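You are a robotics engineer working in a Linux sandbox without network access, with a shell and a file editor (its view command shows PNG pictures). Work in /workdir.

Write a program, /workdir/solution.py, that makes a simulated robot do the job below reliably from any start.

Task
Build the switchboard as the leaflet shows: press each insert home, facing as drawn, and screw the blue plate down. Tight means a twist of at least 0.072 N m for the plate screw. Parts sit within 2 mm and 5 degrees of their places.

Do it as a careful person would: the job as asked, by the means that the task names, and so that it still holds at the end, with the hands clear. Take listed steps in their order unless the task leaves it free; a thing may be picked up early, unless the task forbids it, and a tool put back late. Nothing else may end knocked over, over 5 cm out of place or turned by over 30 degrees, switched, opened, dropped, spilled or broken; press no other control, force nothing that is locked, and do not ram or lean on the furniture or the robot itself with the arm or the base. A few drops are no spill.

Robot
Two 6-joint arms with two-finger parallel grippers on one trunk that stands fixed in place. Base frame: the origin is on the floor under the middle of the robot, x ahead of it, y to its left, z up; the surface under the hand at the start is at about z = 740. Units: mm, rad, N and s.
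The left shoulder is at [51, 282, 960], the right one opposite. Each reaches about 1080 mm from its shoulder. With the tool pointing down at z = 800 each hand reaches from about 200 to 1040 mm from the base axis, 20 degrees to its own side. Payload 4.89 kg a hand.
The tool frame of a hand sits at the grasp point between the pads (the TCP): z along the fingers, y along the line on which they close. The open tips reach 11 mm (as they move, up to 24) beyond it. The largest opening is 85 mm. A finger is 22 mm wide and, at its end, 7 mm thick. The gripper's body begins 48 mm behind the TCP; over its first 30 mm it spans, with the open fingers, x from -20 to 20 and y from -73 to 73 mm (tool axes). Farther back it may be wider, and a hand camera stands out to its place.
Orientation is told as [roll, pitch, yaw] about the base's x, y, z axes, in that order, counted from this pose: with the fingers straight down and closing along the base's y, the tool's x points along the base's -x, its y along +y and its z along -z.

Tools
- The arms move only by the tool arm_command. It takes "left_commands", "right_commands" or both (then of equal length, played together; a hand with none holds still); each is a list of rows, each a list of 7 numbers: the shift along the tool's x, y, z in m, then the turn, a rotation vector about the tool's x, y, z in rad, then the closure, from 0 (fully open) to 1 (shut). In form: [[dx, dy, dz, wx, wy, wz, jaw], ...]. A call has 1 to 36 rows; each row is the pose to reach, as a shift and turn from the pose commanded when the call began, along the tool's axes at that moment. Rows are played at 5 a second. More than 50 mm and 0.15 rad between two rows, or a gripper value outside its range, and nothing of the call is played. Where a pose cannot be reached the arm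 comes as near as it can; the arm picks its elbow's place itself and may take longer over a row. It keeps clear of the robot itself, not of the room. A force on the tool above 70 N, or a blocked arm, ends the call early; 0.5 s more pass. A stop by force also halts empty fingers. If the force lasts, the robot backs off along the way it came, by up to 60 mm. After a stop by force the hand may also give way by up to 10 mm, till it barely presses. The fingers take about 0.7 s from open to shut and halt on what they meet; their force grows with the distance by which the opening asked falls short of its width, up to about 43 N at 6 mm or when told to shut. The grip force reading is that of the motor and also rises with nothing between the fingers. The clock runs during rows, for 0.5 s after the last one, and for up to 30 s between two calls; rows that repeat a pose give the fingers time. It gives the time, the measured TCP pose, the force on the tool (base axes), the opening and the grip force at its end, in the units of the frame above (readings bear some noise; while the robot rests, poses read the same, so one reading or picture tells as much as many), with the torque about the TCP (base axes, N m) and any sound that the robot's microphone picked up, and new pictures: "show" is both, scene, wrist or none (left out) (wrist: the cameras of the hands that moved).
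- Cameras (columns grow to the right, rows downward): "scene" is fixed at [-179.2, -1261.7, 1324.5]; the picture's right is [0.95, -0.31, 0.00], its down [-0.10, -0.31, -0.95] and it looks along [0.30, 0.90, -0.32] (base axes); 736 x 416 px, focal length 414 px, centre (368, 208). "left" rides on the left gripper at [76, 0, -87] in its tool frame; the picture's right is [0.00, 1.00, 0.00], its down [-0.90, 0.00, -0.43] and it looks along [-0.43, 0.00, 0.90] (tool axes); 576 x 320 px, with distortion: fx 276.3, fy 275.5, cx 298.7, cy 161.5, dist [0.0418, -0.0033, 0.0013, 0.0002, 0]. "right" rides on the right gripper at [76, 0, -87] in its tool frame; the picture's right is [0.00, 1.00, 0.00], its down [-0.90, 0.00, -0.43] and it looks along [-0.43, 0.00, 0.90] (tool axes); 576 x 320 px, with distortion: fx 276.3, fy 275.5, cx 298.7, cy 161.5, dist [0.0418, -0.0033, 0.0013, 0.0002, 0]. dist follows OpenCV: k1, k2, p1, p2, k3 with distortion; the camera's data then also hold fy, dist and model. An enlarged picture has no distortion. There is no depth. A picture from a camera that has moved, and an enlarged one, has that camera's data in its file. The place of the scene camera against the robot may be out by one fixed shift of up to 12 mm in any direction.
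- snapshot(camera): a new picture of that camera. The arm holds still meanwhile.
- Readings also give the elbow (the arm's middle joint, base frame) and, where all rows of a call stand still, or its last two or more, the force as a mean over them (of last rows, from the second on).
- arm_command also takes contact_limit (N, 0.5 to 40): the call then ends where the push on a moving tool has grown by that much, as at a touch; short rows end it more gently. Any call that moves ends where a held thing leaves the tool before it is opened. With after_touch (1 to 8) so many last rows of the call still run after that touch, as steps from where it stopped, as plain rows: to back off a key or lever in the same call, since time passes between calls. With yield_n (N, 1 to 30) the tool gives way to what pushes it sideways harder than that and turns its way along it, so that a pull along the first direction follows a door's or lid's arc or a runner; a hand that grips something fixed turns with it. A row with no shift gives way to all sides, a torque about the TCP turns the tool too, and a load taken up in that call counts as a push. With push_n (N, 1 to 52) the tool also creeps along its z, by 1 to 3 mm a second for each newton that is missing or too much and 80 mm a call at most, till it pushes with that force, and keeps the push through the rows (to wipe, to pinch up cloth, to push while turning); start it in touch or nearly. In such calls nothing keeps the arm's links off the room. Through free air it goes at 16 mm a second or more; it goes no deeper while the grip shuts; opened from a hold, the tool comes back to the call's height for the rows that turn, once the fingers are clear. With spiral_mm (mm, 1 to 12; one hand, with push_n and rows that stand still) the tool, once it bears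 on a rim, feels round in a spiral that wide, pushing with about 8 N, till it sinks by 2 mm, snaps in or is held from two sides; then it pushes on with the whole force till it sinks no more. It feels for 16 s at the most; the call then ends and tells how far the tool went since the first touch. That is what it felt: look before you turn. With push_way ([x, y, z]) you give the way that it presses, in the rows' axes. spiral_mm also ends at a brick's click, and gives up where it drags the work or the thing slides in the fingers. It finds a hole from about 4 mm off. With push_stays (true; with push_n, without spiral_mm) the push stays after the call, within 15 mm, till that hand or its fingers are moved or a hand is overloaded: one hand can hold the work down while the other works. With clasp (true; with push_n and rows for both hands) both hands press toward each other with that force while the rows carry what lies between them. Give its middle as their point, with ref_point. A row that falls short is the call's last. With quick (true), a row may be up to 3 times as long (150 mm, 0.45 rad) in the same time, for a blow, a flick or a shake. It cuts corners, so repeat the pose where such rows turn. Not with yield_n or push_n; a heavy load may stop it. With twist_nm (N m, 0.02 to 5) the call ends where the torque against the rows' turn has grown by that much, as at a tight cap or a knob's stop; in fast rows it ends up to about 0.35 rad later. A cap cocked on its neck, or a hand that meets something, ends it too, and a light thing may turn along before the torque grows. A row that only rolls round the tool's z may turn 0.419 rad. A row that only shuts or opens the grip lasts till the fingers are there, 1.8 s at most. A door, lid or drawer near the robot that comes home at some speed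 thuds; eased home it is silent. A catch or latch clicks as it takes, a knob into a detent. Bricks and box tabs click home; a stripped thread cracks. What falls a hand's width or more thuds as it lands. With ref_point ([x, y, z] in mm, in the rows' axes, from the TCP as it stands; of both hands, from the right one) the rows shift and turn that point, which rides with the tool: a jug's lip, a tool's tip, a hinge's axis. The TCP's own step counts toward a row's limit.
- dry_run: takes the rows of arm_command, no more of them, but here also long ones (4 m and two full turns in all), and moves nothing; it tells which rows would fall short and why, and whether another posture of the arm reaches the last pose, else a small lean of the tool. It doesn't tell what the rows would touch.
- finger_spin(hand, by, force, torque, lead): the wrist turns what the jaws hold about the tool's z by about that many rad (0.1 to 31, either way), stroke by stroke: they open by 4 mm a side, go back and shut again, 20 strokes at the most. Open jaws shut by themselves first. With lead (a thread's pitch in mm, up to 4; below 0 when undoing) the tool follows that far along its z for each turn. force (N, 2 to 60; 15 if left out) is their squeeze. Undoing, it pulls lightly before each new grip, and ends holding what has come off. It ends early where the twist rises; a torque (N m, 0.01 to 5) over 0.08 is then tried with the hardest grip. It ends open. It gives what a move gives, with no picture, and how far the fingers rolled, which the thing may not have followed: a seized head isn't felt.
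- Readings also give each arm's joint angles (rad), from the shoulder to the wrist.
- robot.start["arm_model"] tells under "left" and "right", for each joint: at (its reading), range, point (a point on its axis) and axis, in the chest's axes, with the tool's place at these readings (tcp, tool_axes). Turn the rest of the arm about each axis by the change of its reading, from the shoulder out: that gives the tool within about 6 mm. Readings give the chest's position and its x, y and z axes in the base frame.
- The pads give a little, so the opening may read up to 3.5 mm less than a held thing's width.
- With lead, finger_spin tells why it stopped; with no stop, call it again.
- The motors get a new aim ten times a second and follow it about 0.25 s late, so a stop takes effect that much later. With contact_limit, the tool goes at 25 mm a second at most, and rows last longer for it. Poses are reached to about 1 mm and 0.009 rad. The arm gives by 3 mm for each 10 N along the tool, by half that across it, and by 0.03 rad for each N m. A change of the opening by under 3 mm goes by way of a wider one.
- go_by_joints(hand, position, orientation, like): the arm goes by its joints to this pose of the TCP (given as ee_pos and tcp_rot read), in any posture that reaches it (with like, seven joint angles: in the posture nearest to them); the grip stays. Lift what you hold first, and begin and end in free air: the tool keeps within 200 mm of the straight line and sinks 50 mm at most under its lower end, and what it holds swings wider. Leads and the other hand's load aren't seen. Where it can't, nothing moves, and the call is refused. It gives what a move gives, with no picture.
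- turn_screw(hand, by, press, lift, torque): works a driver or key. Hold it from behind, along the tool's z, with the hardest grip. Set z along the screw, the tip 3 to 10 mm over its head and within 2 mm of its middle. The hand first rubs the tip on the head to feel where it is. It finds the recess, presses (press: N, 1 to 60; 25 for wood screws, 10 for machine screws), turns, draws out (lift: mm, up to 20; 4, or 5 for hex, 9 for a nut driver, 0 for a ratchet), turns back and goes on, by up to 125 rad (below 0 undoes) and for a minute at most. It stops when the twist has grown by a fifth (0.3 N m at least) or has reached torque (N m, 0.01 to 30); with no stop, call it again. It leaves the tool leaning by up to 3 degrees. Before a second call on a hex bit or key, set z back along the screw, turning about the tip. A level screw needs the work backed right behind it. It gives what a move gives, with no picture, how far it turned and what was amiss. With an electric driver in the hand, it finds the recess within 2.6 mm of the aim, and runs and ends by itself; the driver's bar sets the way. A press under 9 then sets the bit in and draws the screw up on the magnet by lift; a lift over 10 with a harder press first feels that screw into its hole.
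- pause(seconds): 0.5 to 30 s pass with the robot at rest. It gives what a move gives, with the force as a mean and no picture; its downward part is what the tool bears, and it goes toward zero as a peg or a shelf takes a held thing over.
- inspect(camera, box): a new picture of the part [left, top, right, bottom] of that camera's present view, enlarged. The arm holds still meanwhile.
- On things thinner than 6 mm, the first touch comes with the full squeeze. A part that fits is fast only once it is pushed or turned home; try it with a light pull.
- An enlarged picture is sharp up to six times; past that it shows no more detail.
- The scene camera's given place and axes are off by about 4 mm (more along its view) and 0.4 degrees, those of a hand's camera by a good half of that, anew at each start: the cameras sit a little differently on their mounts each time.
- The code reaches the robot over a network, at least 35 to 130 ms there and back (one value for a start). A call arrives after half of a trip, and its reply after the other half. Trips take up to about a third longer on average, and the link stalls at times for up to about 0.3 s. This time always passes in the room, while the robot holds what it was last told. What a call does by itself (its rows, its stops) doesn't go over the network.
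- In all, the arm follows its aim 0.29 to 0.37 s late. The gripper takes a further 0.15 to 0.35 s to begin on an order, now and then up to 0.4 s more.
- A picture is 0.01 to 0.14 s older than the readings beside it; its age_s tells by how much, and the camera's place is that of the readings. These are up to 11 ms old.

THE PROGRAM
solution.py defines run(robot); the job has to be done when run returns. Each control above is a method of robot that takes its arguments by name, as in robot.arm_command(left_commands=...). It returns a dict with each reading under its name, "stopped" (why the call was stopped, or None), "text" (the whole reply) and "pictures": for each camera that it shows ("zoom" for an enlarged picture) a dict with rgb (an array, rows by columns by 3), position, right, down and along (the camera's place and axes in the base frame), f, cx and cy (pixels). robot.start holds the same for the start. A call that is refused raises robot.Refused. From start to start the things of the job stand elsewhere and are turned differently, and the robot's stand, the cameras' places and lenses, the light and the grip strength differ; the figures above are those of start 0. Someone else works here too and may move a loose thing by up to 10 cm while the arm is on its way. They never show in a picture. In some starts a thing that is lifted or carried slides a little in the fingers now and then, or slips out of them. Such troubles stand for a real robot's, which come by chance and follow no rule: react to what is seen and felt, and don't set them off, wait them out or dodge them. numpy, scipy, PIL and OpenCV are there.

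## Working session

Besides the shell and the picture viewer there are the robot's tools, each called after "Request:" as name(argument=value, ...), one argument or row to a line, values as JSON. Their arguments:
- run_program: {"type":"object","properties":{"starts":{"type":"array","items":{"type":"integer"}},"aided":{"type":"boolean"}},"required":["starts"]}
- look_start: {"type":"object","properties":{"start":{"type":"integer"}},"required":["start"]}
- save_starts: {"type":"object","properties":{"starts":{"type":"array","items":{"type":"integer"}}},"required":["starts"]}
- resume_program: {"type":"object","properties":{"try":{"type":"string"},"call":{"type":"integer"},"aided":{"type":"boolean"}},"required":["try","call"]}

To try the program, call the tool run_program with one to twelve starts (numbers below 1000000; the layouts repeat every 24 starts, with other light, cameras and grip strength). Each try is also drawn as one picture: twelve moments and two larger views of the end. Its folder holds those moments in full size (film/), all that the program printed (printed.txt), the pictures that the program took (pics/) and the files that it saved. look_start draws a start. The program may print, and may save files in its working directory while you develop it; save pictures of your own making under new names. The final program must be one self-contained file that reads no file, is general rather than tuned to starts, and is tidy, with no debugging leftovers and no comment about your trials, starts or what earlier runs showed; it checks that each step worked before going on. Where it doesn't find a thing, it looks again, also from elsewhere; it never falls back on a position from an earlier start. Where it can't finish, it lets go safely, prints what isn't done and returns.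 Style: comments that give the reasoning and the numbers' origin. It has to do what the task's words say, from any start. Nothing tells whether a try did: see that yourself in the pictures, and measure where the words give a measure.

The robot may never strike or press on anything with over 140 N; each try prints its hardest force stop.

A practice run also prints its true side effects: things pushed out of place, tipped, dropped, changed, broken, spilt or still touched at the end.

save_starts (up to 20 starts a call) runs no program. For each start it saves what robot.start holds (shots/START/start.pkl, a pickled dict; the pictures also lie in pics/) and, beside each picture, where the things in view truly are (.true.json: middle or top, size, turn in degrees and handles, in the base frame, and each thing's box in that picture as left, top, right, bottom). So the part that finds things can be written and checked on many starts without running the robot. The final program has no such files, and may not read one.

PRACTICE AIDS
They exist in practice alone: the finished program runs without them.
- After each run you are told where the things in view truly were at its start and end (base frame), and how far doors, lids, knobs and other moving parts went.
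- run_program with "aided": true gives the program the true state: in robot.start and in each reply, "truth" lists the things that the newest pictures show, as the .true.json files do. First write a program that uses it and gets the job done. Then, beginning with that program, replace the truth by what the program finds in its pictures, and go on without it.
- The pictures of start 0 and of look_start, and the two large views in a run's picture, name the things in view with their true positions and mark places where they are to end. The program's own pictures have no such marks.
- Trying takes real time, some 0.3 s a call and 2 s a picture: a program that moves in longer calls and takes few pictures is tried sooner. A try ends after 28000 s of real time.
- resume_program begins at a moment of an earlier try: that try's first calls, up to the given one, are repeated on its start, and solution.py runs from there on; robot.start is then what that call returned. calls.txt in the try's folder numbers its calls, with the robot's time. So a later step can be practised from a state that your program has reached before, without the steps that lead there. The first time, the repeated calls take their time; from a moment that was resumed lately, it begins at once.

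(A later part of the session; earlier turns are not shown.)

View /workdir/v/starts0.png

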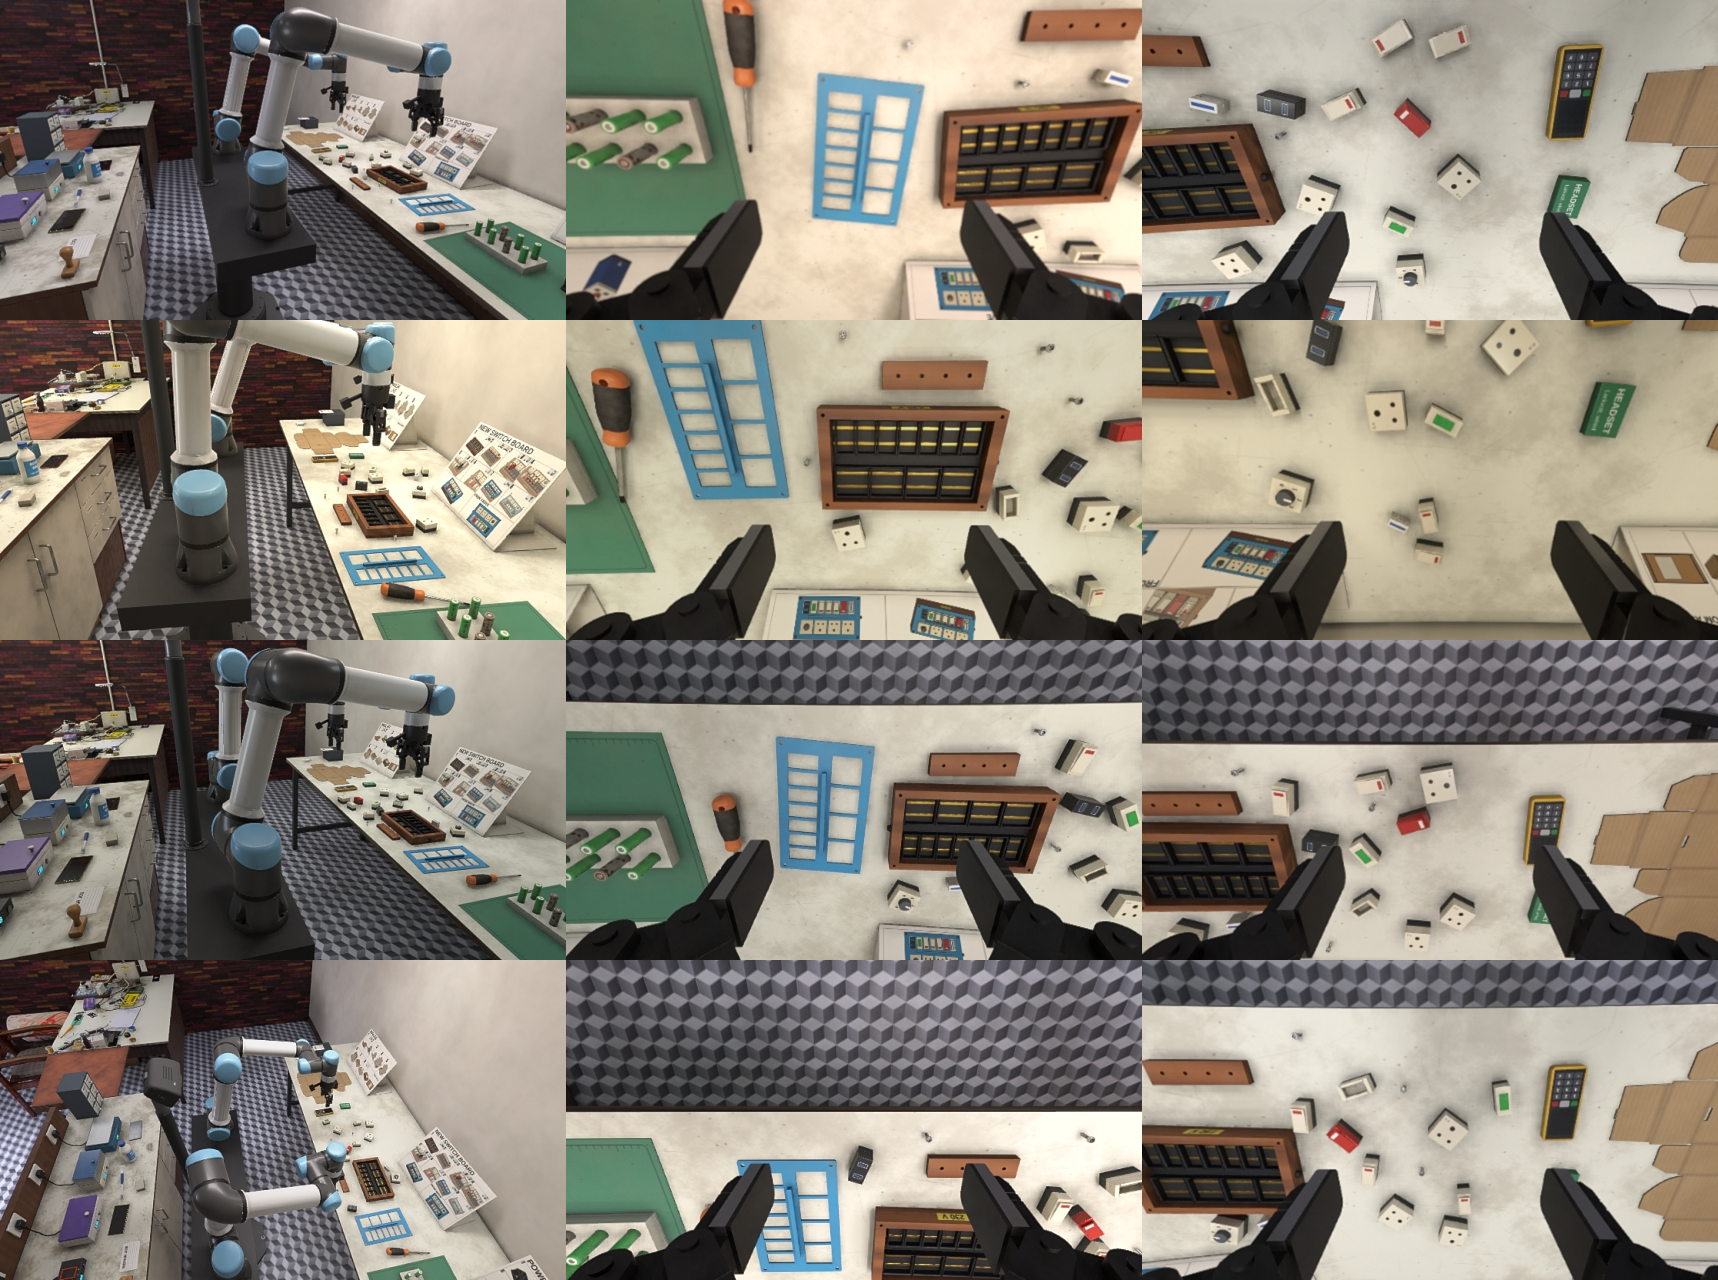

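View /workdir/v/starts1.png

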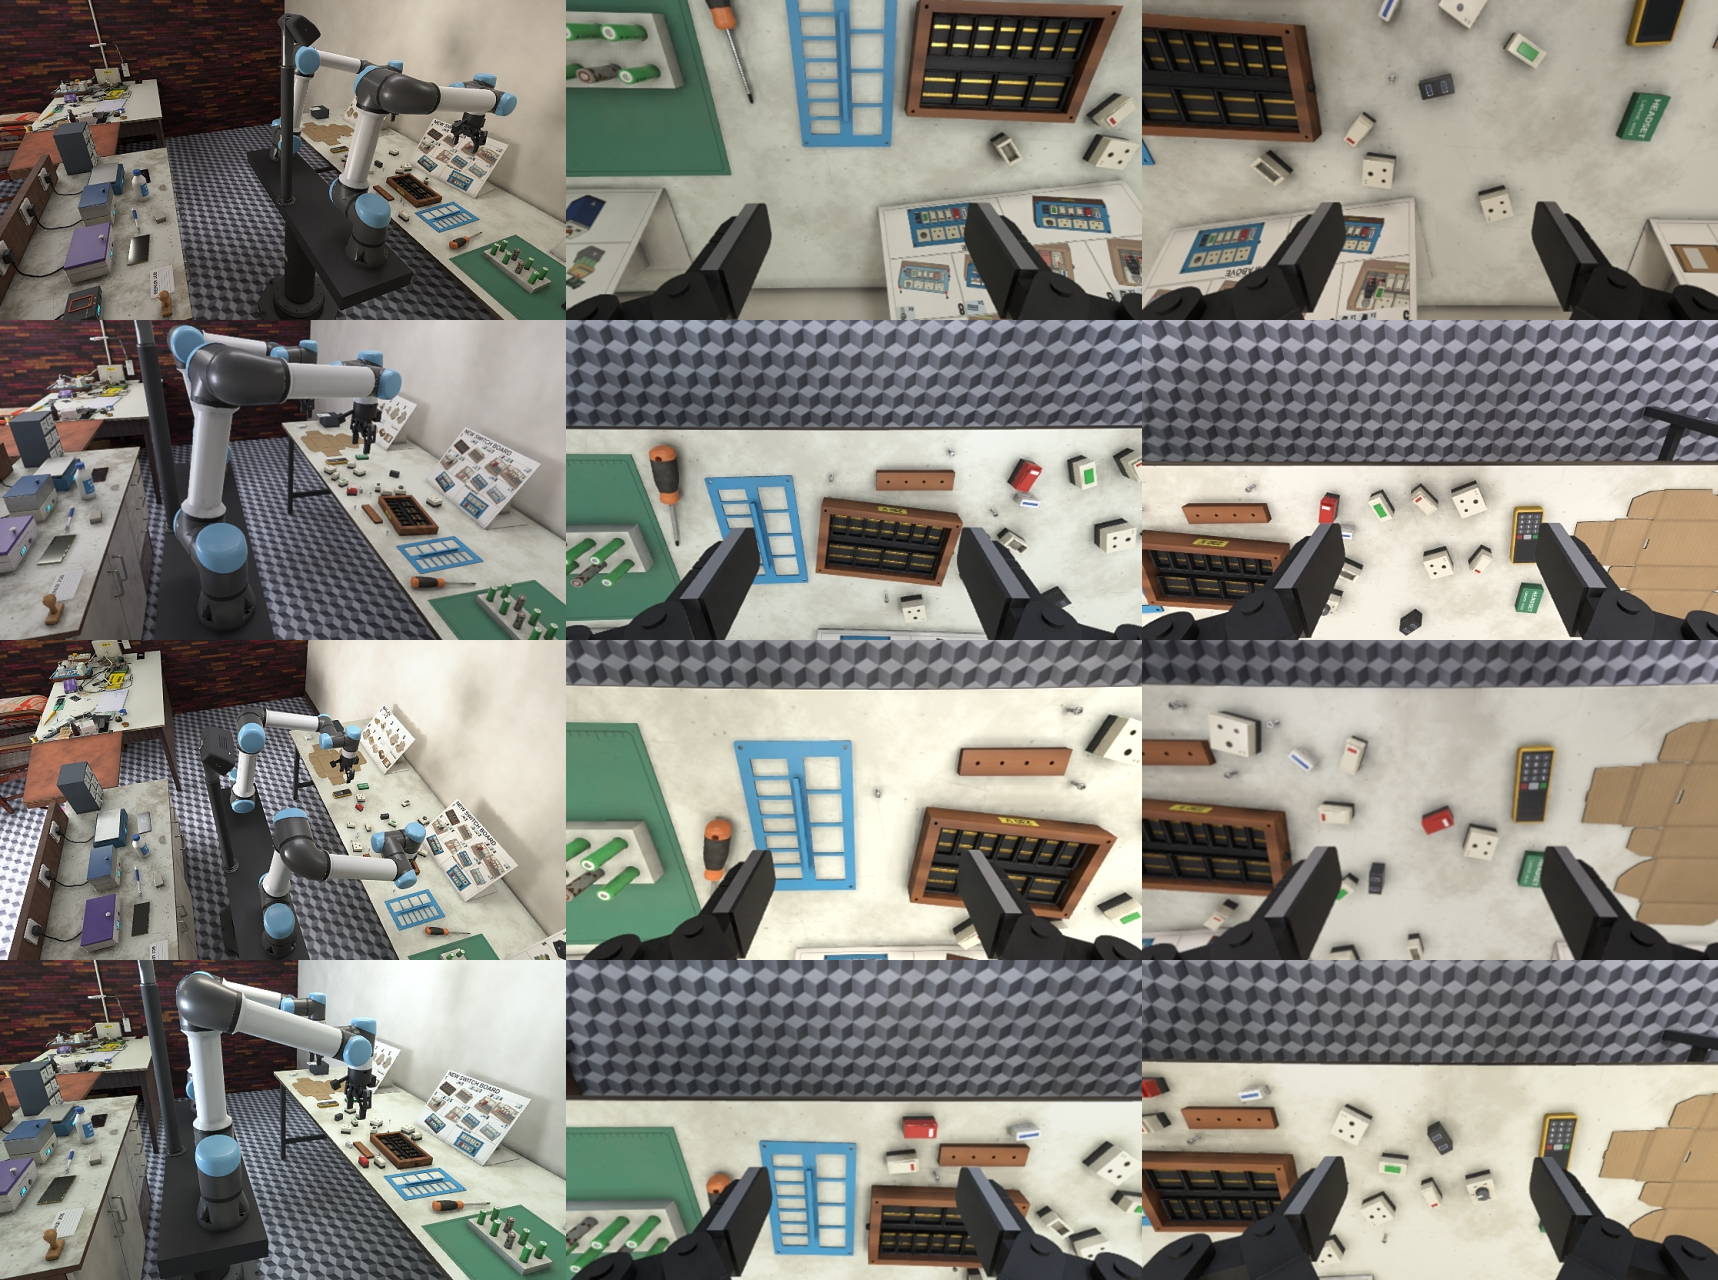

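View /workdir/v/starts3.png

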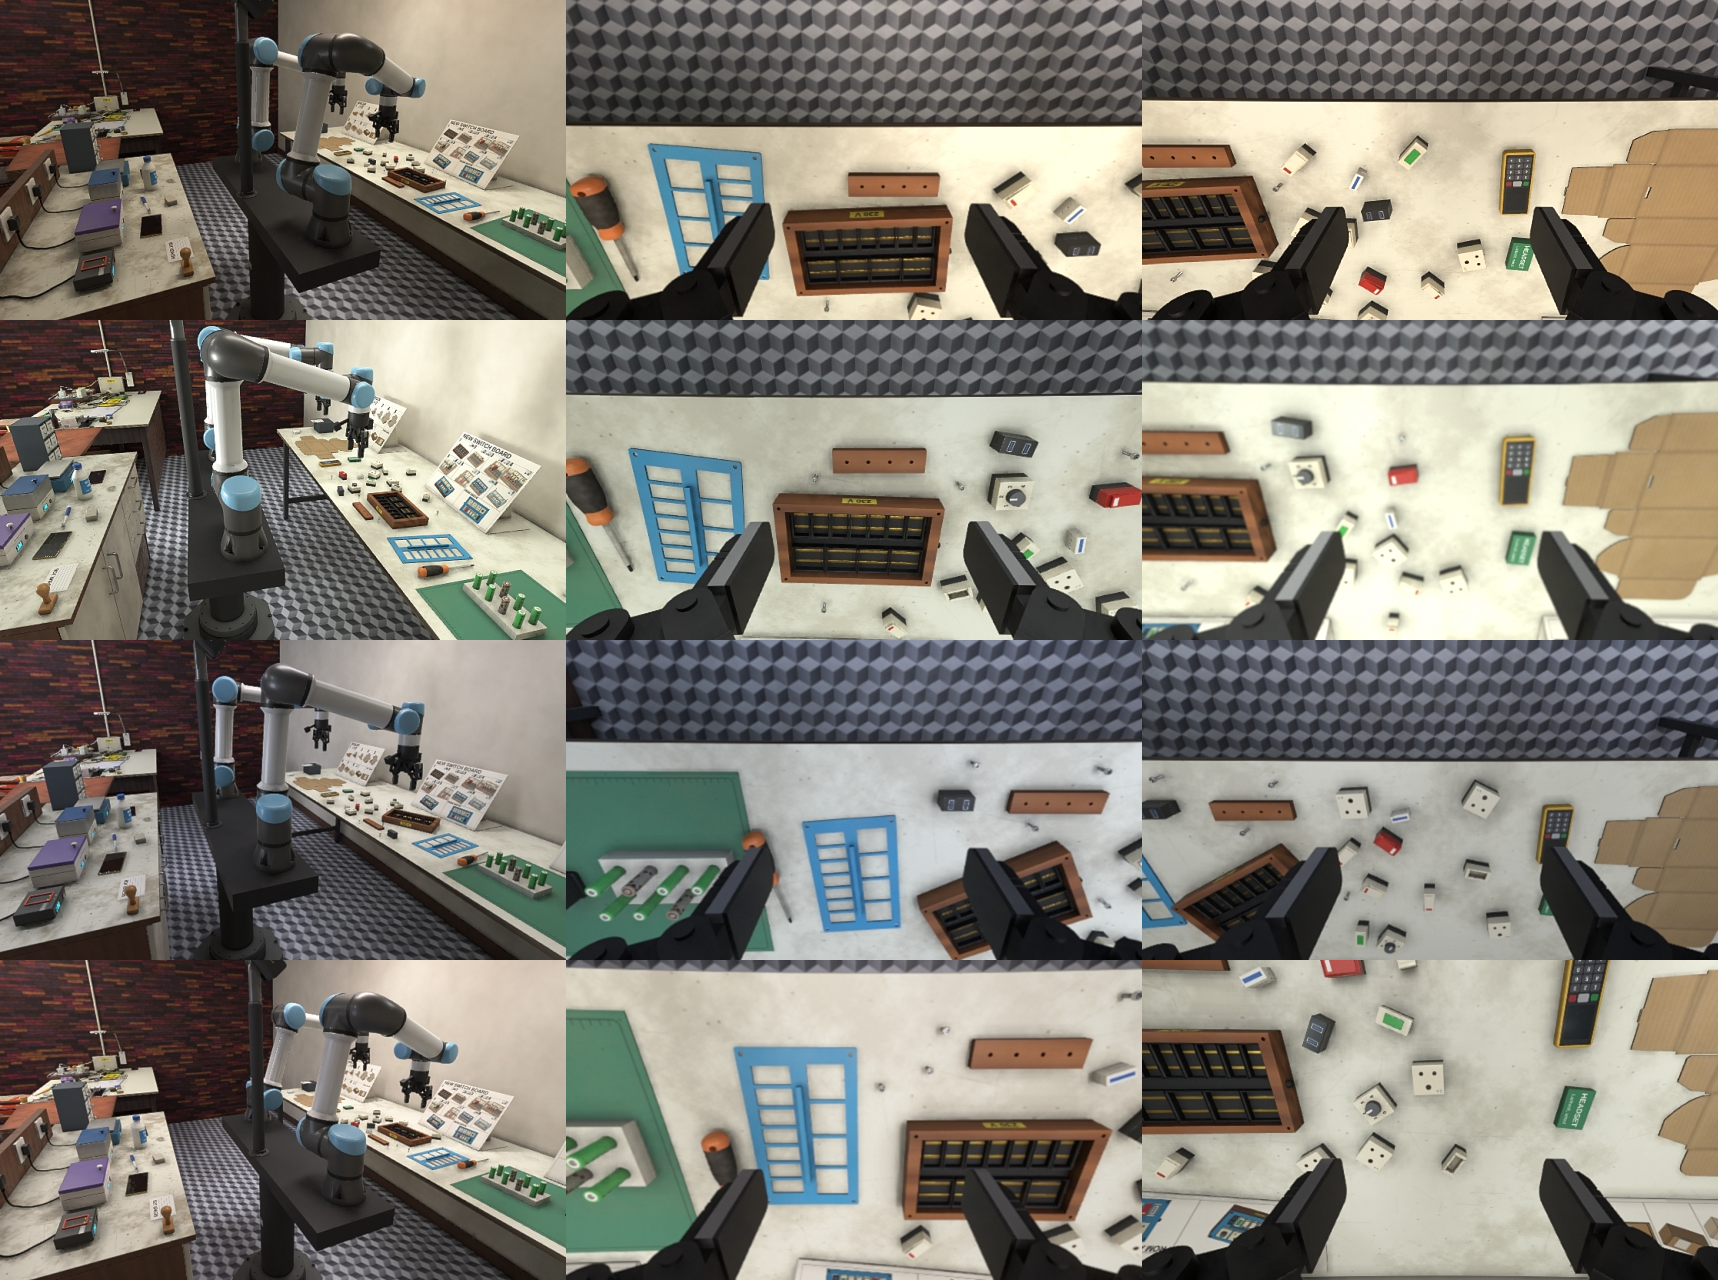

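View /workdir/v/starts5.png

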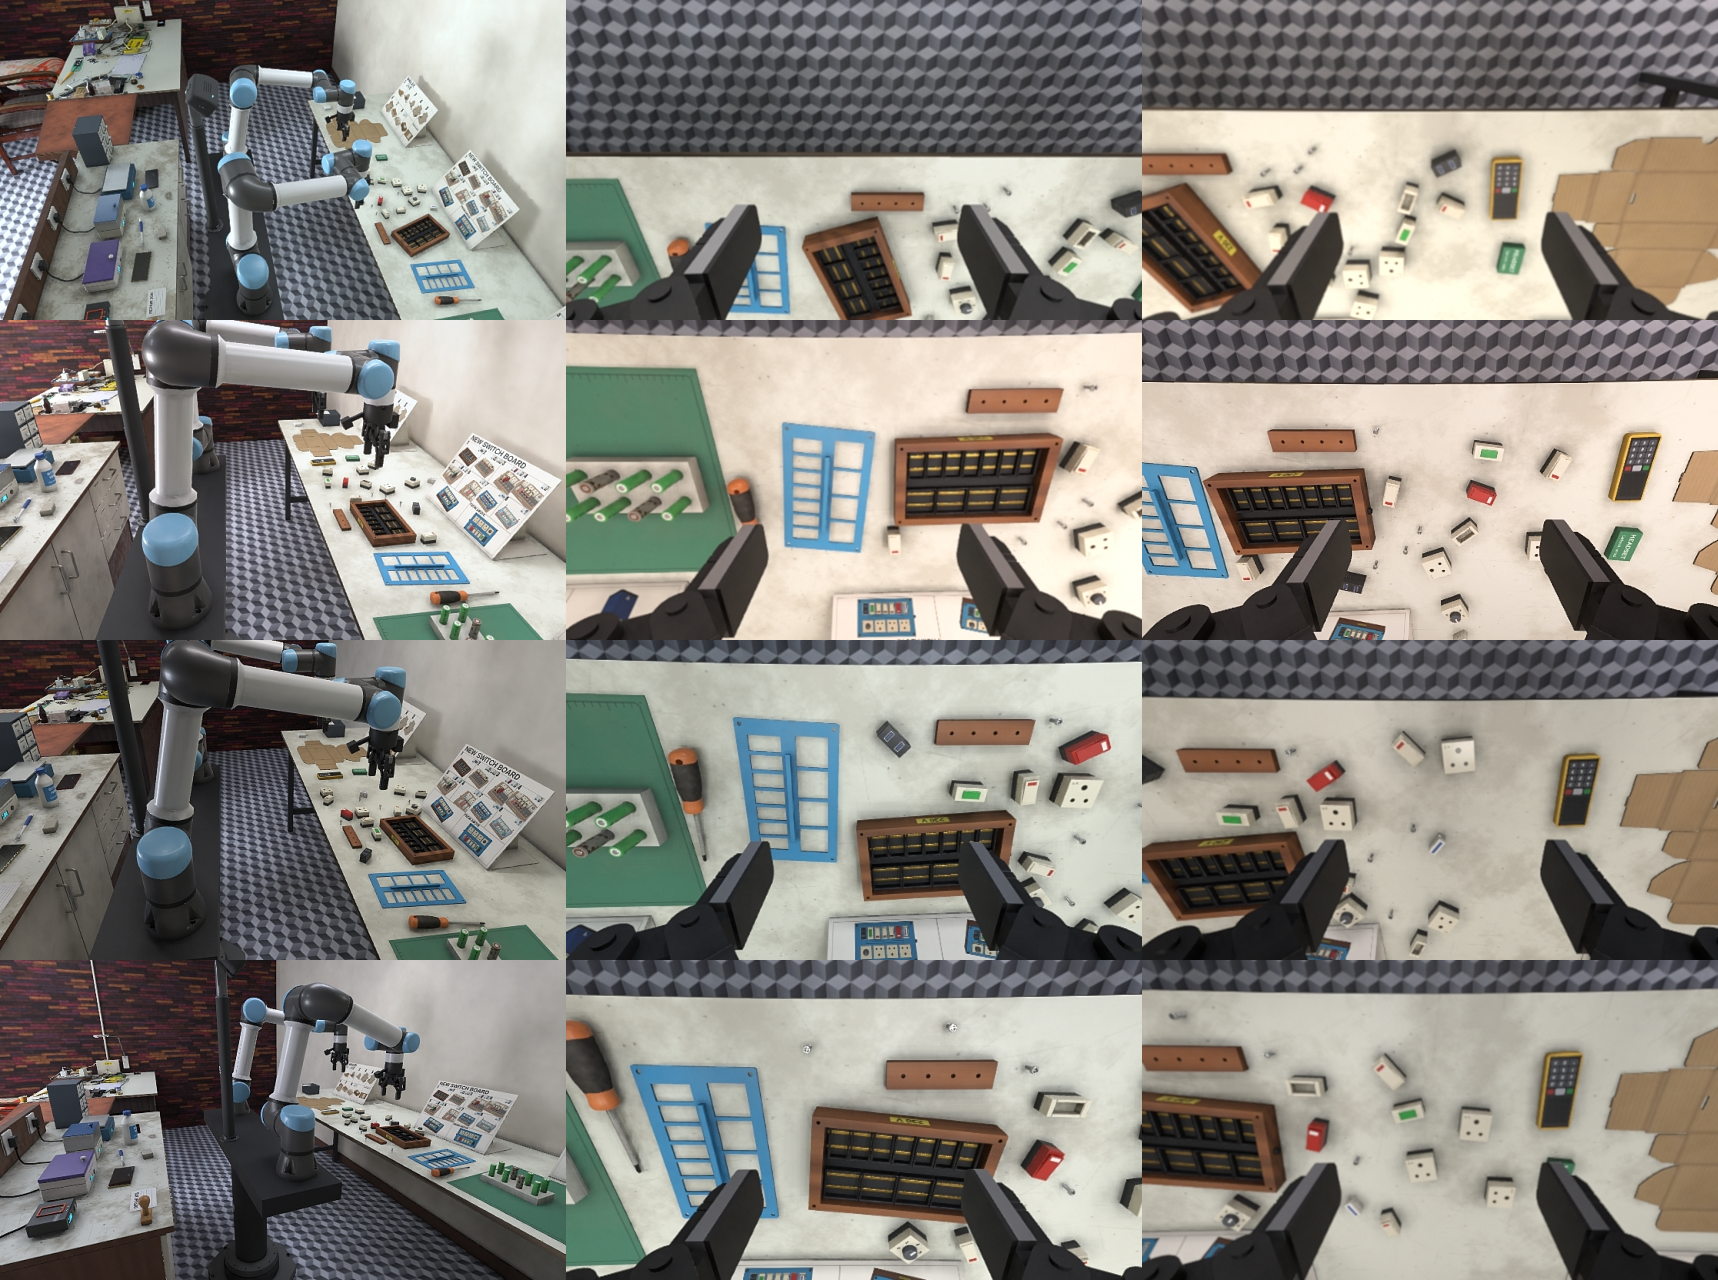

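```bash
cd /workdir; mkdir -p dev; cat > dev/lib0.py <<'EOF'
import math, time, pickle, os
import numpy as np, cv2
from scipy.spatial.transform import Rotation as Rot
R0=np.diag([-1.,1.,-1.])
def rpy2R(rpy): return Rot.from_euler('xyz',rpy).as_matrix()@R0
class H:
    def __init__(s,robot):
        s.r=robot; s.last=robot.start; s.jaw={'left':0.,'right':0.}; s.log=[]
    def pose(s,h): return np.array(s.last[h+'_ee_pos']),rpy2R(s.last[h+'_tcp_rot'])
    def go(s,h,p,R,jaw=None,step=45.,**kw):
        if jaw is None: jaw=s.jaw[h]
        s.jaw[h]=jaw
        p0,Ra=s.pose(h)
        d=Ra.T@(np.array(p,float)-p0); w=Rot.from_matrix(Ra.T@R).as_rotvec()
        n=max(1,int(math.ceil(max(np.linalg.norm(d)/step,np.linalg.norm(w)/0.14))))
        rows=[[*(d*k/n/1000),*(w*k/n),jaw] for k in range(1,n+1)]
        s.last=s.r.arm_command(**{h+'_commands':[[float(x) for x in r] for r in rows]},**kw)
        return s.last
    def keep(s,name,rep):
        s.log.append((name,{k:v for k,v in rep.items()}))
        pickle.dump(s.log,open('log.pkl','wb'))
EOF
cat dev/lib0.py > solution.py; cat >> solution.py <<'EOF'
def run(robot):
    h=H(robot)
    T=robot.start['truth']
    print(T)
    b=[t for t in T if 'base' in t['name'] and 'wood' in t['name']][0]['centre']
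    r=h.go('right',[b[0]+130,b[1]+20,1020],rpy2R([0,-0.55,0]),show='wrist'); print(r['text']); h.keep('leaf',r)
    print(r.keys())
    r=h.go('right',[b[0]+130,b[1]+20,1020],rpy2R([0,-0.55,0]),show='none'); print(r['text'])
    for i in range(3):
        for j in range(2):
            r=robot.inspect(camera='right',box=[60+i*150,20+j*130,60+i*150+180,20+j*130+150]); h.keep('z',r)
    print(r['text']); print({k:(v.shape if k=='rgb' else v) for k,v in r['pictures']['zoom'].items()})
    r=robot.inspect(camera='right',box=[0,0,576,320]); h.keep('z',r)
    print({k:(v.shape if k=='rgb' else v) for k,v in r['pictures']['zoom'].items()})
    r=h.go('right',[b[0]+30,b[1],900],rpy2R([0,0.3,0]),show='wrist'); print(r['text']); h.keep('base',r)
    r=robot.inspect(camera='right',box=[60,0,516,260]); h.keep('z',r)
    print({k:(v.shape if k=='rgb' else v) for k,v in r['pictures']['zoom'].items()})
    r=robot.inspect(camera='right',box=[250,80,346,176]); h.keep('z',r)
    print({k:(v.shape if k=='rgb' else v) for k,v in r['pictures']['zoom'].items()})
EOF
```

```text
(no output)
```

Request:
run_program(
  starts=[1],
  aided=true,
)

```text
start 1: the program ran to its end; ended at 5 s after 12 calls; force stops 0; side effects: none; picture: runs/004_start1/film.png
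truly, at the start (base frame, mm): wooden switchboard base middle [592.0, -133.0, 757.0], turned -91.0 degrees; blue face plate middle [543.0, -389.0, 746.0], turned 1.0 degrees; three pin socket middle [682.0, 158.0, 755.0], turned -177.0 degrees; three pin socket middle [609.0, 305.0, 755.0], turned -45.0 degrees; three pin socket middle [722.0, -217.0, 755.0], turned 103.0 degrees; iron regulator middle [799.0, 10.0, 759.0], turned -22.0 degrees; fuse base middle [664.0, 26.0, 755.0], turned -78.0 degrees; red main switch middle [550.0, 158.0, 757.0], turned 6.0 degrees; cream switch middle [909.0, 206.0, 757.0], turned -12.0 degrees; cream switch middle [841.0, 208.0, 757.0], turned 100.0 degrees; cream switch middle [575.0, 221.0, 757.0], turned -94.0 degrees; green pilot lamp middle [695.0, 230.0, 756.0], turned 152.0 degrees; black charging outlet middle [605.0, 93.0, 755.0], turned -114.0 degrees; white fuse bridge middle [855.0, 160.0, 752.0], turned 150.0 degrees; plate screw middle [598.0, -277.0, 750.0], turned -112.0 degrees; plate screw middle [512.0, 82.0, 750.0], turned -143.0 degrees
truly, at the end (base frame, mm): wooden switchboard base middle [592.0, -133.0, 757.0], turned -91.0 degrees; blue face plate middle [543.0, -389.0, 746.0], turned 1.0 degrees; three pin socket middle [682.0, 158.0, 755.0], turned -177.0 degrees; three pin socket middle [609.0, 305.0, 755.0], turned -45.0 degrees; three pin socket middle [722.0, -217.0, 755.0], turned 103.0 degrees; iron regulator middle [799.0, 10.0, 759.0], turned -22.0 degrees; fuse base middle [664.0, 26.0, 755.0], turned -78.0 degrees; red main switch middle [550.0, 158.0, 757.0], turned 6.0 degrees; cream switch middle [909.0, 206.0, 757.0], turned -12.0 degrees; cream switch middle [841.0, 208.0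, 757.0], turned 100.0 degrees; cream switch middle [575.0, 221.0, 757.0], turned -94.0 degrees; green pilot lamp middle [695.0, 230.0, 756.0], turned 152.0 degrees; black charging outlet middle [605.0, 93.0, 755.0], turned -114.0 degrees; white fuse bridge middle [855.0, 160.0, 752.0], turned 150.0 degrees; plate screw middle [598.0, -277.0, 750.0], turned -112.0 degrees; plate screw middle [512.0, 82.0, 750.0], turned -143.0 degrees
force: [0.3, -0.2, 0.5]
left_ft_torque: [0.0, -0.02, 0.0]
left_gripper_width: 85.2
left_finger_force: 0.0
left_joint angles: [0.091, 0.368, 0.0, 1.41, 1.778, 1.571, 0.089]
left_elbow: [210.2, 398.3, 1356.8]
right_ee_pos: [722.2, -113.2, 1018.8]
right_tcp_rot: [0.0, -0.557, 0.004]
right_ft_force: [0.0, -0.3, 0.4]
right_ft_torque: [0.01, 0.01, 0.02]
right_gripper_width: 85.1
right_finger_force: 0.0
right_joint angles: [0.3, 0.401, 0.0, 1.641, 2.58, 1.726, 0.255]
right_elbow: [216.7, -364.8, 1351.1]
right joints allow a turn about the tool's z of: [2.793, -3.316]
chest position: [-0.0, 0.0, 960.0]
chest axes: [[1.0, 0.0, 0.0], [0.0, 1.0, 0.0], [0.0, 0.0, 1.0]]
2.15 times; it has an f, cx and cy of its own
{'position': array([ 612.5, -113.7, 1053.6]), 'right': array([-2.4e-03,  1.0e+00,  5.0e-04]), 'down': array([5.389e-01, 8.000e-04, 8.424e-01]), 'along': array([ 0.8424,  0.0023, -0.5389]), 'f': 595.4, 'cx': -29.9, 'cy': 24.8, 'age_s': 0.03, 'rgb': (320, 576, 3)}
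{'position': array([ 612.5, -113.7, 1053.6]), 'right': array([-2.4e-03,  1.0e+00,  5.0e-04]), 'down': array([5.389e-01, 8.000e-04, 8.424e-01]), 'along': array([ 0.8424,  0.0023, -0.5389]), 'f': 279.2, 'cx': 291.3, 'cy': 161.7, 'age_s': 0.034, 'rgb': (320, 576, 3)}
t: 5.1
left_ee_pos: [681.9, 229.3, 1033.2]
left_tcp_rot: [0.0, 0.0, 0.0]
left_ft_force: [0.4, 0.3, -0.6]
left_ft_torque: [-0.02, 0.01, -0.03]
left_gripper_width: 85.2
left_finger_force: 0.1
left_joint angles: [0.091, 0.368, 0.0, 1.41, 1.78, 1.571, 0.089]
left_elbow: [210.2, 398.3, 1356.8]
right_ee_pos: [621.4, -132.3, 901.0]
right_tcp_rot: [-0.002, 0.298, 0.001]
right_ft_force: [0.9, -0.2, -0.1]
right_ft_torque: [0.02, -0.01, 0.0]
right_gripper_width: 85.1
right_finger_force: 0.1
right_joint angles: [0.234, 0.565, 0.0, 1.419, 1.693, 1.504, 0.222]
right_elbow: [279.8, -359.6, 1320.1]
right joints allow a turn about the tool's z of: [2.793, -3.142]
chest position: [-0.0, 0.0, 960.0]
chest axes: [[1.0, 0.0, 0.0], [0.0, 1.0, 0.0], [0.0, 0.0, 1.0]]
{'position': array([ 575.3, -132. , 1006.7]), 'right': array([-0.0022,  1.    , -0.0022]), 'down': array([0.9894, 0.0025, 0.1454]), 'along': array([ 0.1454, -0.0018, -0.9894]), 'f': 342.4, 'cx': 300.4, 'cy': 198.3, 'age_s': 0.036, 'rgb': (320, 576, 3)}
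{'position': array([ 575.3, -132. , 1006.8]), 'right': array([-0.0022,  1.    , -0.0023]), 'down': array([0.9894, 0.0025, 0.1454]), 'along': array([ 0.1454, -0.0019, -0.9894]), 'f': 920.6, 'cx': 290.1, 'cy': 271.6, 'age_s': 0.039, 'rgb': (320, 576, 3)}
```

```bash
cd /workdir; ls -R runs/004_start1; cat runs/004_start1/calls.txt; head -c 1500 runs/004_start1/printed.txt; python3 -c "
import pickle,numpy as np,cv2
L=pickle.load(open('runs/004_start1/log.pkl','rb'))
ims=[list(r['pictures'].values())[0]['rgb'][::-1,::-1] for n,r in L]
print([i.shape for i in ims])
W=np.zeros((320*4,576*3,3),np.uint8)
order=[6,4,2,5,3,1,7,0,8,9,10]
for k,i in enumerate(order):
    im=ims[i]; W[k//3*320:k//3*320+im.shape[0],k%3*576:k%3*576+im.shape[1]]=im
cv2.imwrite('v/a.png',W[...,::-1])
"
```

```text
runs/004_start1:
calls.txt
film
film.png
log.pkl
pics
printed.txt
solution.py

runs/004_start1/film:
00_0s.png
01_0s.png
02_0s.png
03_5s.png
04_5s.png
05_5s.png
06_5s.png
07_5s.png
08_5s.png
09_5s.png
10_5s.png
11_5s.png

runs/004_start1/pics:
000_left.json
000_left.png
000_right.json
000_right.png
000_scene.json
000_scene.png
001_right.json
001_right.png
003_zoom.json
003_zoom.png
004_zoom.json
004_zoom.png
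005_zoom.json
005_zoom.png
006_zoom.json
006_zoom.png
007_zoom.json
007_zoom.png
008_zoom.json
008_zoom.png
009_zoom.json
009_zoom.png
010_right.json
010_right.png
012_zoom.json
012_zoom.png
013_zoom.json
013_zoom.png
1 1.7 s arm_command
2 2.6 s arm_command
3 2.6 s inspect
4 2.7 s inspect
5 2.7 s inspect
6 2.8 s inspect
7 2.9 s inspect
8 2.9 s inspect
9 3.0 s inspect
10 5.1 s arm_command
11 5.2 s inspect
12 5.2 s inspect
[{'name': 'wooden switchboard base', 'centre': [592.0, -133.0, 757.0], 'size': [244.0, 148.0, 34.0], 'yaw': -91.0, 'tilt': 0, 'foot_top_z': [740.0, 774.0]}, {'name': 'blue face plate', 'centre': [543.0, -389.0, 746.0], 'size': [244.0, 148.0, 12.0], 'yaw': 1.0, 'tilt': 0, 'foot_top_z': [740.0, 752.0]}, {'name': 'three pin socket', 'centre': [682.0, 158.0, 755.0], 'size': [45.0, 45.0, 30.0], 'yaw': -177.0, 'tilt': 0, 'foot_top_z': [740.0, 770.0]}, {'name': 'three pin socket', 'centre': [609.0, 305.0, 755.0], 'size': [45.0, 45.0, 30.0], 'yaw': -45.0, 'tilt': 0, 'foot_top_z': [740.0, 770.0]}, {'name': 'three pin socket', 'centre': [722.0, -217.0, 755.0], 'size': [45.0, 45.0, 30.0], 'yaw': 103.0, 'tilt': 0, 'foot_top_z': [740.0, 770.0]}, {'name': 'iron regulator', 'centre': [799.0, 10.0, 759.0], 'size': [45.0, 45.0, 39.0], 'yaw': -22.0, 'tilt': 0, 'foot_top_z': [740.0, 779.0]}, {'name': 'fuse base', 'centre': [664.0, 26.0, 755.0], 'size': [22.0, 45.0, 30.0], 'yaw': -78.0, 'tilt': 0, 'foot_top_z': [740.0, 770.0]}, {'name': 'red main switch', 'centre': [550.0, 158.0, 757.0], 'size': [22.0, 45.0, 34.0], 'yaw': 6.0, 'tilt': 0, 'foot_top_z': [740.0, 774.0]}, {'name': 'cream switch', 'centre': [909.0, 206.0, 757.0], 'size': [22.0, 45.0, 34.0], 'yaw': -12.0, 'tilt': 0, 'foot_top_z': [740.0, 774.0]}, {'name': 'cream switch', 'centre': [841.0, 208.0, 757.0], 'size': [22.0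, 45.0, 34.0], 'yaw': 100.0, 'tilt': 0, 'foot_top_z': [740.0, 774.0]}, {'name': 'cream switch', 'centre': [575.0, 221.0,[(320, 576, 3), (320, 576, 3), (320, 576, 3), (320, 576, 3), (320, 576, 3), (320, 576, 3), (320, 576, 3), (320, 576, 3), (320, 576, 3), (320, 576, 3), (320, 576, 3)]
```

View /workdir/v/a.png

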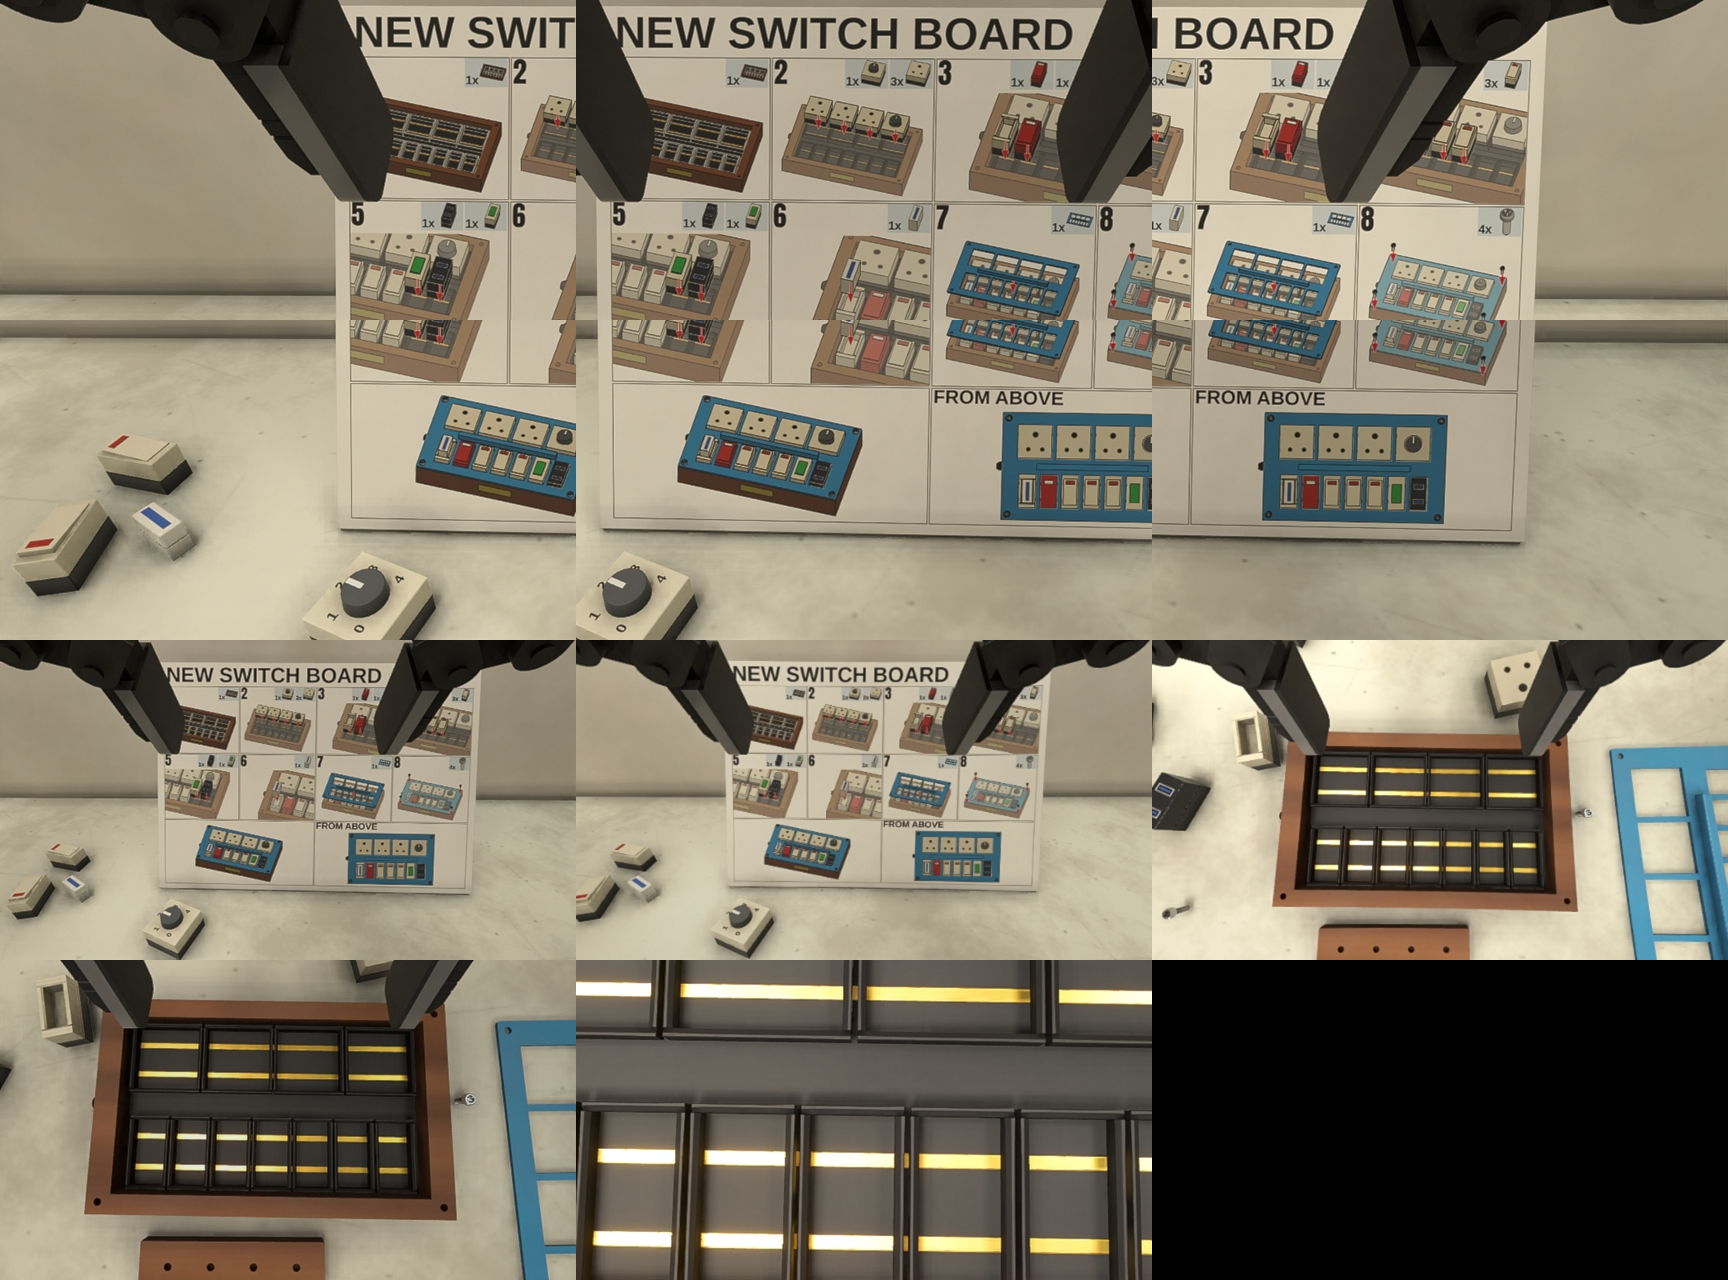

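```bash
cd /workdir; cat >> dev/lib0.py <<'EOF'
CAM=np.array([76.,0,-87]); TILT=math.atan2(0.4308,0.9024)
def proj(pic,P):
    d=np.asarray(P,float)-pic['position']; z=d@pic['along']
    return np.stack([pic['cx']+pic['f']*(d@pic['right'])/z,pic['cy']+pic.get('fy',pic['f'])*(d@pic['down'])/z],-1)
def view_pose(P,az,off,dist,aim=0.15):
    # off: angle of the line of sight from straight down; aim: line of sight lies this far toward the picture's top
    R=rpy2R([0,TILT-off-aim,az])
    d=np.array([math.cos(az)*math.sin(off),math.sin(az)*math.sin(off),-math.cos(off)])
    return np.asarray(P,float)-dist*d-R@CAM,R
def zoom(h,hand,P,size,name):
    p,R=h.pose(hand); k=h.r.start['pictures'][hand]
    c=p+R@CAM
    pic=dict(position=c,right=R@[0,1,0],down=R@[-math.cos(TILT),0,-math.sin(TILT)],along=R@[-math.sin(TILT),0,math.cos(TILT)],f=k['f'],cx=k['cx'],cy=k['cy'])
    u,v=proj(pic,P); s=size/2*k['f']/((np.asarray(P)-c)@pic['along'])
    box=[int(max(0,u-s*1.8)),int(max(0,v-s)),int(min(576,u+s*1.8)),int(min(320,v+s))]
    r=h.r.inspect(camera=hand,box=box); r['at']=(p,R); r['P']=P; h.keep(name,r); return r
EOF
cat dev/lib0.py > solution.py; cat >> solution.py <<'EOF'
def run(robot):
    h=H(robot)
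    T=robot.start['truth']
    b=[t for t in T if 'base' in t['name'] and 'wood' in t['name']][0]['centre']
    r=h.go('right',[b[0]+130,b[1]+20,1060],rpy2R([0,-0.72,0]),show='wrist'); h.keep('leaf',r)
    for i in range(3):
        for j in range(4):
            r=robot.inspect(camera='right',box=[90+i*110,30+j*62,90+i*110+126,30+j*62+70]); h.keep('leafz',r)
    def look(hand,P,az,off,dist,size,name):
        p,R=view_pose(P,az,off,dist)
        h.go(hand,p,R,show='none'); h.go(hand,p,R,show='none'); zoom(h,hand,P,size,name)
    h.go('left',[600,450,1050],rpy2R([0,0,0]),show='none')
    for az,off in ((0,0),(0,0.6),(1.2,0.6)):
        look('right',b,az,off,260,170,'base')
        zoom(h,'right',np.array(b)+[0,90,0],70,'basez');zoom(h,'right',np.array(b)+[-50,-90,0],70,'basez')
    P=[543,-389,746]
    look('right',P,1.57,0,260,170,'plate'); look('right',P,0,0.7,260,100,'plate');  look('right',P,1.57,0.7,260,100,'plate')
    P=[598,-277,750]
    look('right',P,0,0.0,190,30,'screw'); look('right',P,0,0.6,190,30,'screw');look('right',P,0.5,0.9,220,30,'screw')
    P=[530,-535,755]
    look('right',P,1.57,0.0,260,140,'driver');look('right',P,1.57,0.7,260,140,'driver')
    print(h.r.snapshot(camera='right')['truth'])
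    h.go('right',[600,-450,1050],rpy2R([0,0,0]),show='none')
    for t in T[2:14]:
        look('left',t['centre'],0,0,200,70,t['name']); look('left',t['centre'],0,0.75,200,70,t['name'])
EOF
```

```text
(no output)
```

Request:
run_program(
  starts=[1],
  aided=true,
)

```text
start 1: the program ran to its end; ended at 117 s after 127 calls; force stops 0; side effects: none; picture: runs/005_start1/film.png
truly, at the start (base frame, mm): wooden switchboard base middle [592.0, -133.0, 757.0], turned -91.0 degrees; blue face plate middle [543.0, -389.0, 746.0], turned 1.0 degrees; three pin socket middle [682.0, 158.0, 755.0], turned -177.0 degrees; three pin socket middle [609.0, 305.0, 755.0], turned -45.0 degrees; three pin socket middle [722.0, -217.0, 755.0], turned 103.0 degrees; iron regulator middle [799.0, 10.0, 759.0], turned -22.0 degrees; fuse base middle [664.0, 26.0, 755.0], turned -78.0 degrees; red main switch middle [550.0, 158.0, 757.0], turned 6.0 degrees; cream switch middle [909.0, 206.0, 757.0], turned -12.0 degrees; cream switch middle [841.0, 208.0, 757.0], turned 100.0 degrees; cream switch middle [575.0, 221.0, 757.0], turned -94.0 degrees; green pilot lamp middle [695.0, 230.0, 756.0], turned 152.0 degrees; black charging outlet middle [605.0, 93.0, 755.0], turned -114.0 degrees; white fuse bridge middle [855.0, 160.0, 752.0], turned 150.0 degrees; plate screw middle [598.0, -277.0, 750.0], turned -112.0 degrees; plate screw middle [512.0, 82.0, 750.0], turned -143.0 degrees
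truly, at the end (base frame, mm): wooden switchboard base middle [592.0, -133.0, 757.0], turned -91.0 degrees; blue face plate middle [543.0, -389.0, 746.0], turned 1.0 degrees; three pin socket middle [682.0, 158.0, 755.0], turned -177.0 degrees; three pin socket middle [609.0, 305.0, 755.0], turned -45.0 degrees; three pin socket middle [722.0, -217.0, 755.0], turned 103.0 degrees; iron regulator middle [799.0, 10.0, 759.0], turned -22.0 degrees; fuse base middle [664.0, 26.0, 755.0], turned -78.0 degrees; red main switch middle [550.0, 158.0, 757.0], turned 6.0 degrees; cream switch middle [909.0, 206.0, 757.0], turned -12.0 degrees; cream switch middle [841.0, 208.0, 757.0], turned 100.0 degrees; cream switch middle [575.0, 221.0, 757.0], turned -94.0 degrees; green pilot lamp middle [695.0, 230.0, 756.0], turned 152.0 degrees; black charging outlet middle [605.0, 93.0, 755.0], turned -114.0 degrees; white fuse bridge middle [855.0, 160.0, 752.0], turned 150.0 degrees; plate screw middle [598.0, -277.0, 750.0], turned -112.0 degrees; cross screwdriver middle [574.0, -534.0, 755.0], turned -19.0 degrees
[{'name': 'wooden switchboard base', 'centre': [592.0, -133.0, 757.0], 'size': [244.0, 148.0, 34.0], 'yaw': -91.0, 'tilt': 0, 'foot_top_z': [740.0, 774.0]}, {'name': 'blue face plate', 'centre': [543.0, -389.0, 746.0], 'size': [244.0, 148.0, 12.0], 'yaw': 1.0, 'tilt': 0, 'foot_top_z': [740.0, 752.0]}, {'name': 'three pin socket', 'centre': [682.0, 158.0, 755.0], 'size': [45.0, 45.0, 30.0], 'yaw': -177.0, 'tilt': 0, 'foot_top_z': [740.0, 770.0]}, {'name': 'three pin socket', 'centre': [609.0, 305.0, 755.0], 'size': [45.0, 45.0, 30.0], 'yaw': -45.0, 'tilt': 0, 'foot_top_z': [740.0, 770.0]}, {'name': 'three pin socket', 'centre': [722.0, -217.0, 755.0], 'size': [45.0, 45.0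, 30.0], 'yaw': 103.0, 'tilt': 0, 'foot_top_z': [740.0, 770.0]}, {'name': 'iron regulator', 'centre': [799.0, 10.0, 759.0], 'size': [45.0, 45.0, 39.0], 'yaw': -22.0, 'tilt': 0, 'foot_top_z': [740.0, 779.0]}, {'name': 'fuse base', 'centre': [664.0, 26.0, 755.0], 'size': [22.0, 45.0, 30.0], 'yaw': -78.0, 'tilt': 0, 'foot_top_z': [740.0, 770.0]}, {'name': 'red main switch', 'centre': [550.0, 158.0, 757.0], 'size': [22.0, 45.0, 34.0], 'yaw': 6.0, 'tilt': 0, 'foot_top_z': [740.0, 774.0]}, {'name': 'cream switch', 'centre': [909.0, 206.0, 757.0], 'size': [22.0, 45.0, 34.0], 'yaw': -12.0, 'tilt': 0, 'foot_top_z': [740.0, 774.0]}, {'name': 'cream switch', 'centre': [841.0, 208.0, 757.0], 'size': [22.0, 45.0, 34.0], 'yaw': 100.0, 'tilt': 0, 'foot_top_z': [740.0, 774.0]}, {'name': 'cream switch', 'centre': [575.0, 221.0, 757.0], 'size': [22.0, 45.0, 34.0], 'yaw': -94.0, 'tilt': 0, 'foot_top_z': [740.0, 774.0]}, {'name': 'green pilot lamp', 'centre': [695.0, 230.0, 756.0], 'size': [22.0, 45.0, 32.0], 'yaw': 152.0, 'tilt': 0, 'foot_top_z': [740.0, 772.0]}, {'name': 'black charging outlet', 'centre': [605.0, 93.0, 755.0], 'size': [22.0, 45.0, 30.0], 'yaw': -114.0, 'tilt': 0, 'foot_top_z': [740.0, 770.0]}, {'name': 'white fuse bridge', 'centre': [855.0, 160.0, 752.0], 'size': [14.0, 32.0, 24.0], 'yaw': 150.0, 'tilt': 0, 'foot_top_z': [740.0, 764.0]}, {'name': 'plate screw', 'centre': [598.0, -277.0, 750.0], 'size': [9.0, 9.0, 20.0], 'yaw': -112.0, 'tilt': 0, 'foot_top_z': [740.0, 760.0]}, {'name': 'plate screw', 'centre': [512.0, 82.0, 750.0], 'size': [9.0, 9.0, 20.0], 'yaw': -143.0, 'tilt': 0, 'foot_top_z': [740.0, 760.0]}]
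```

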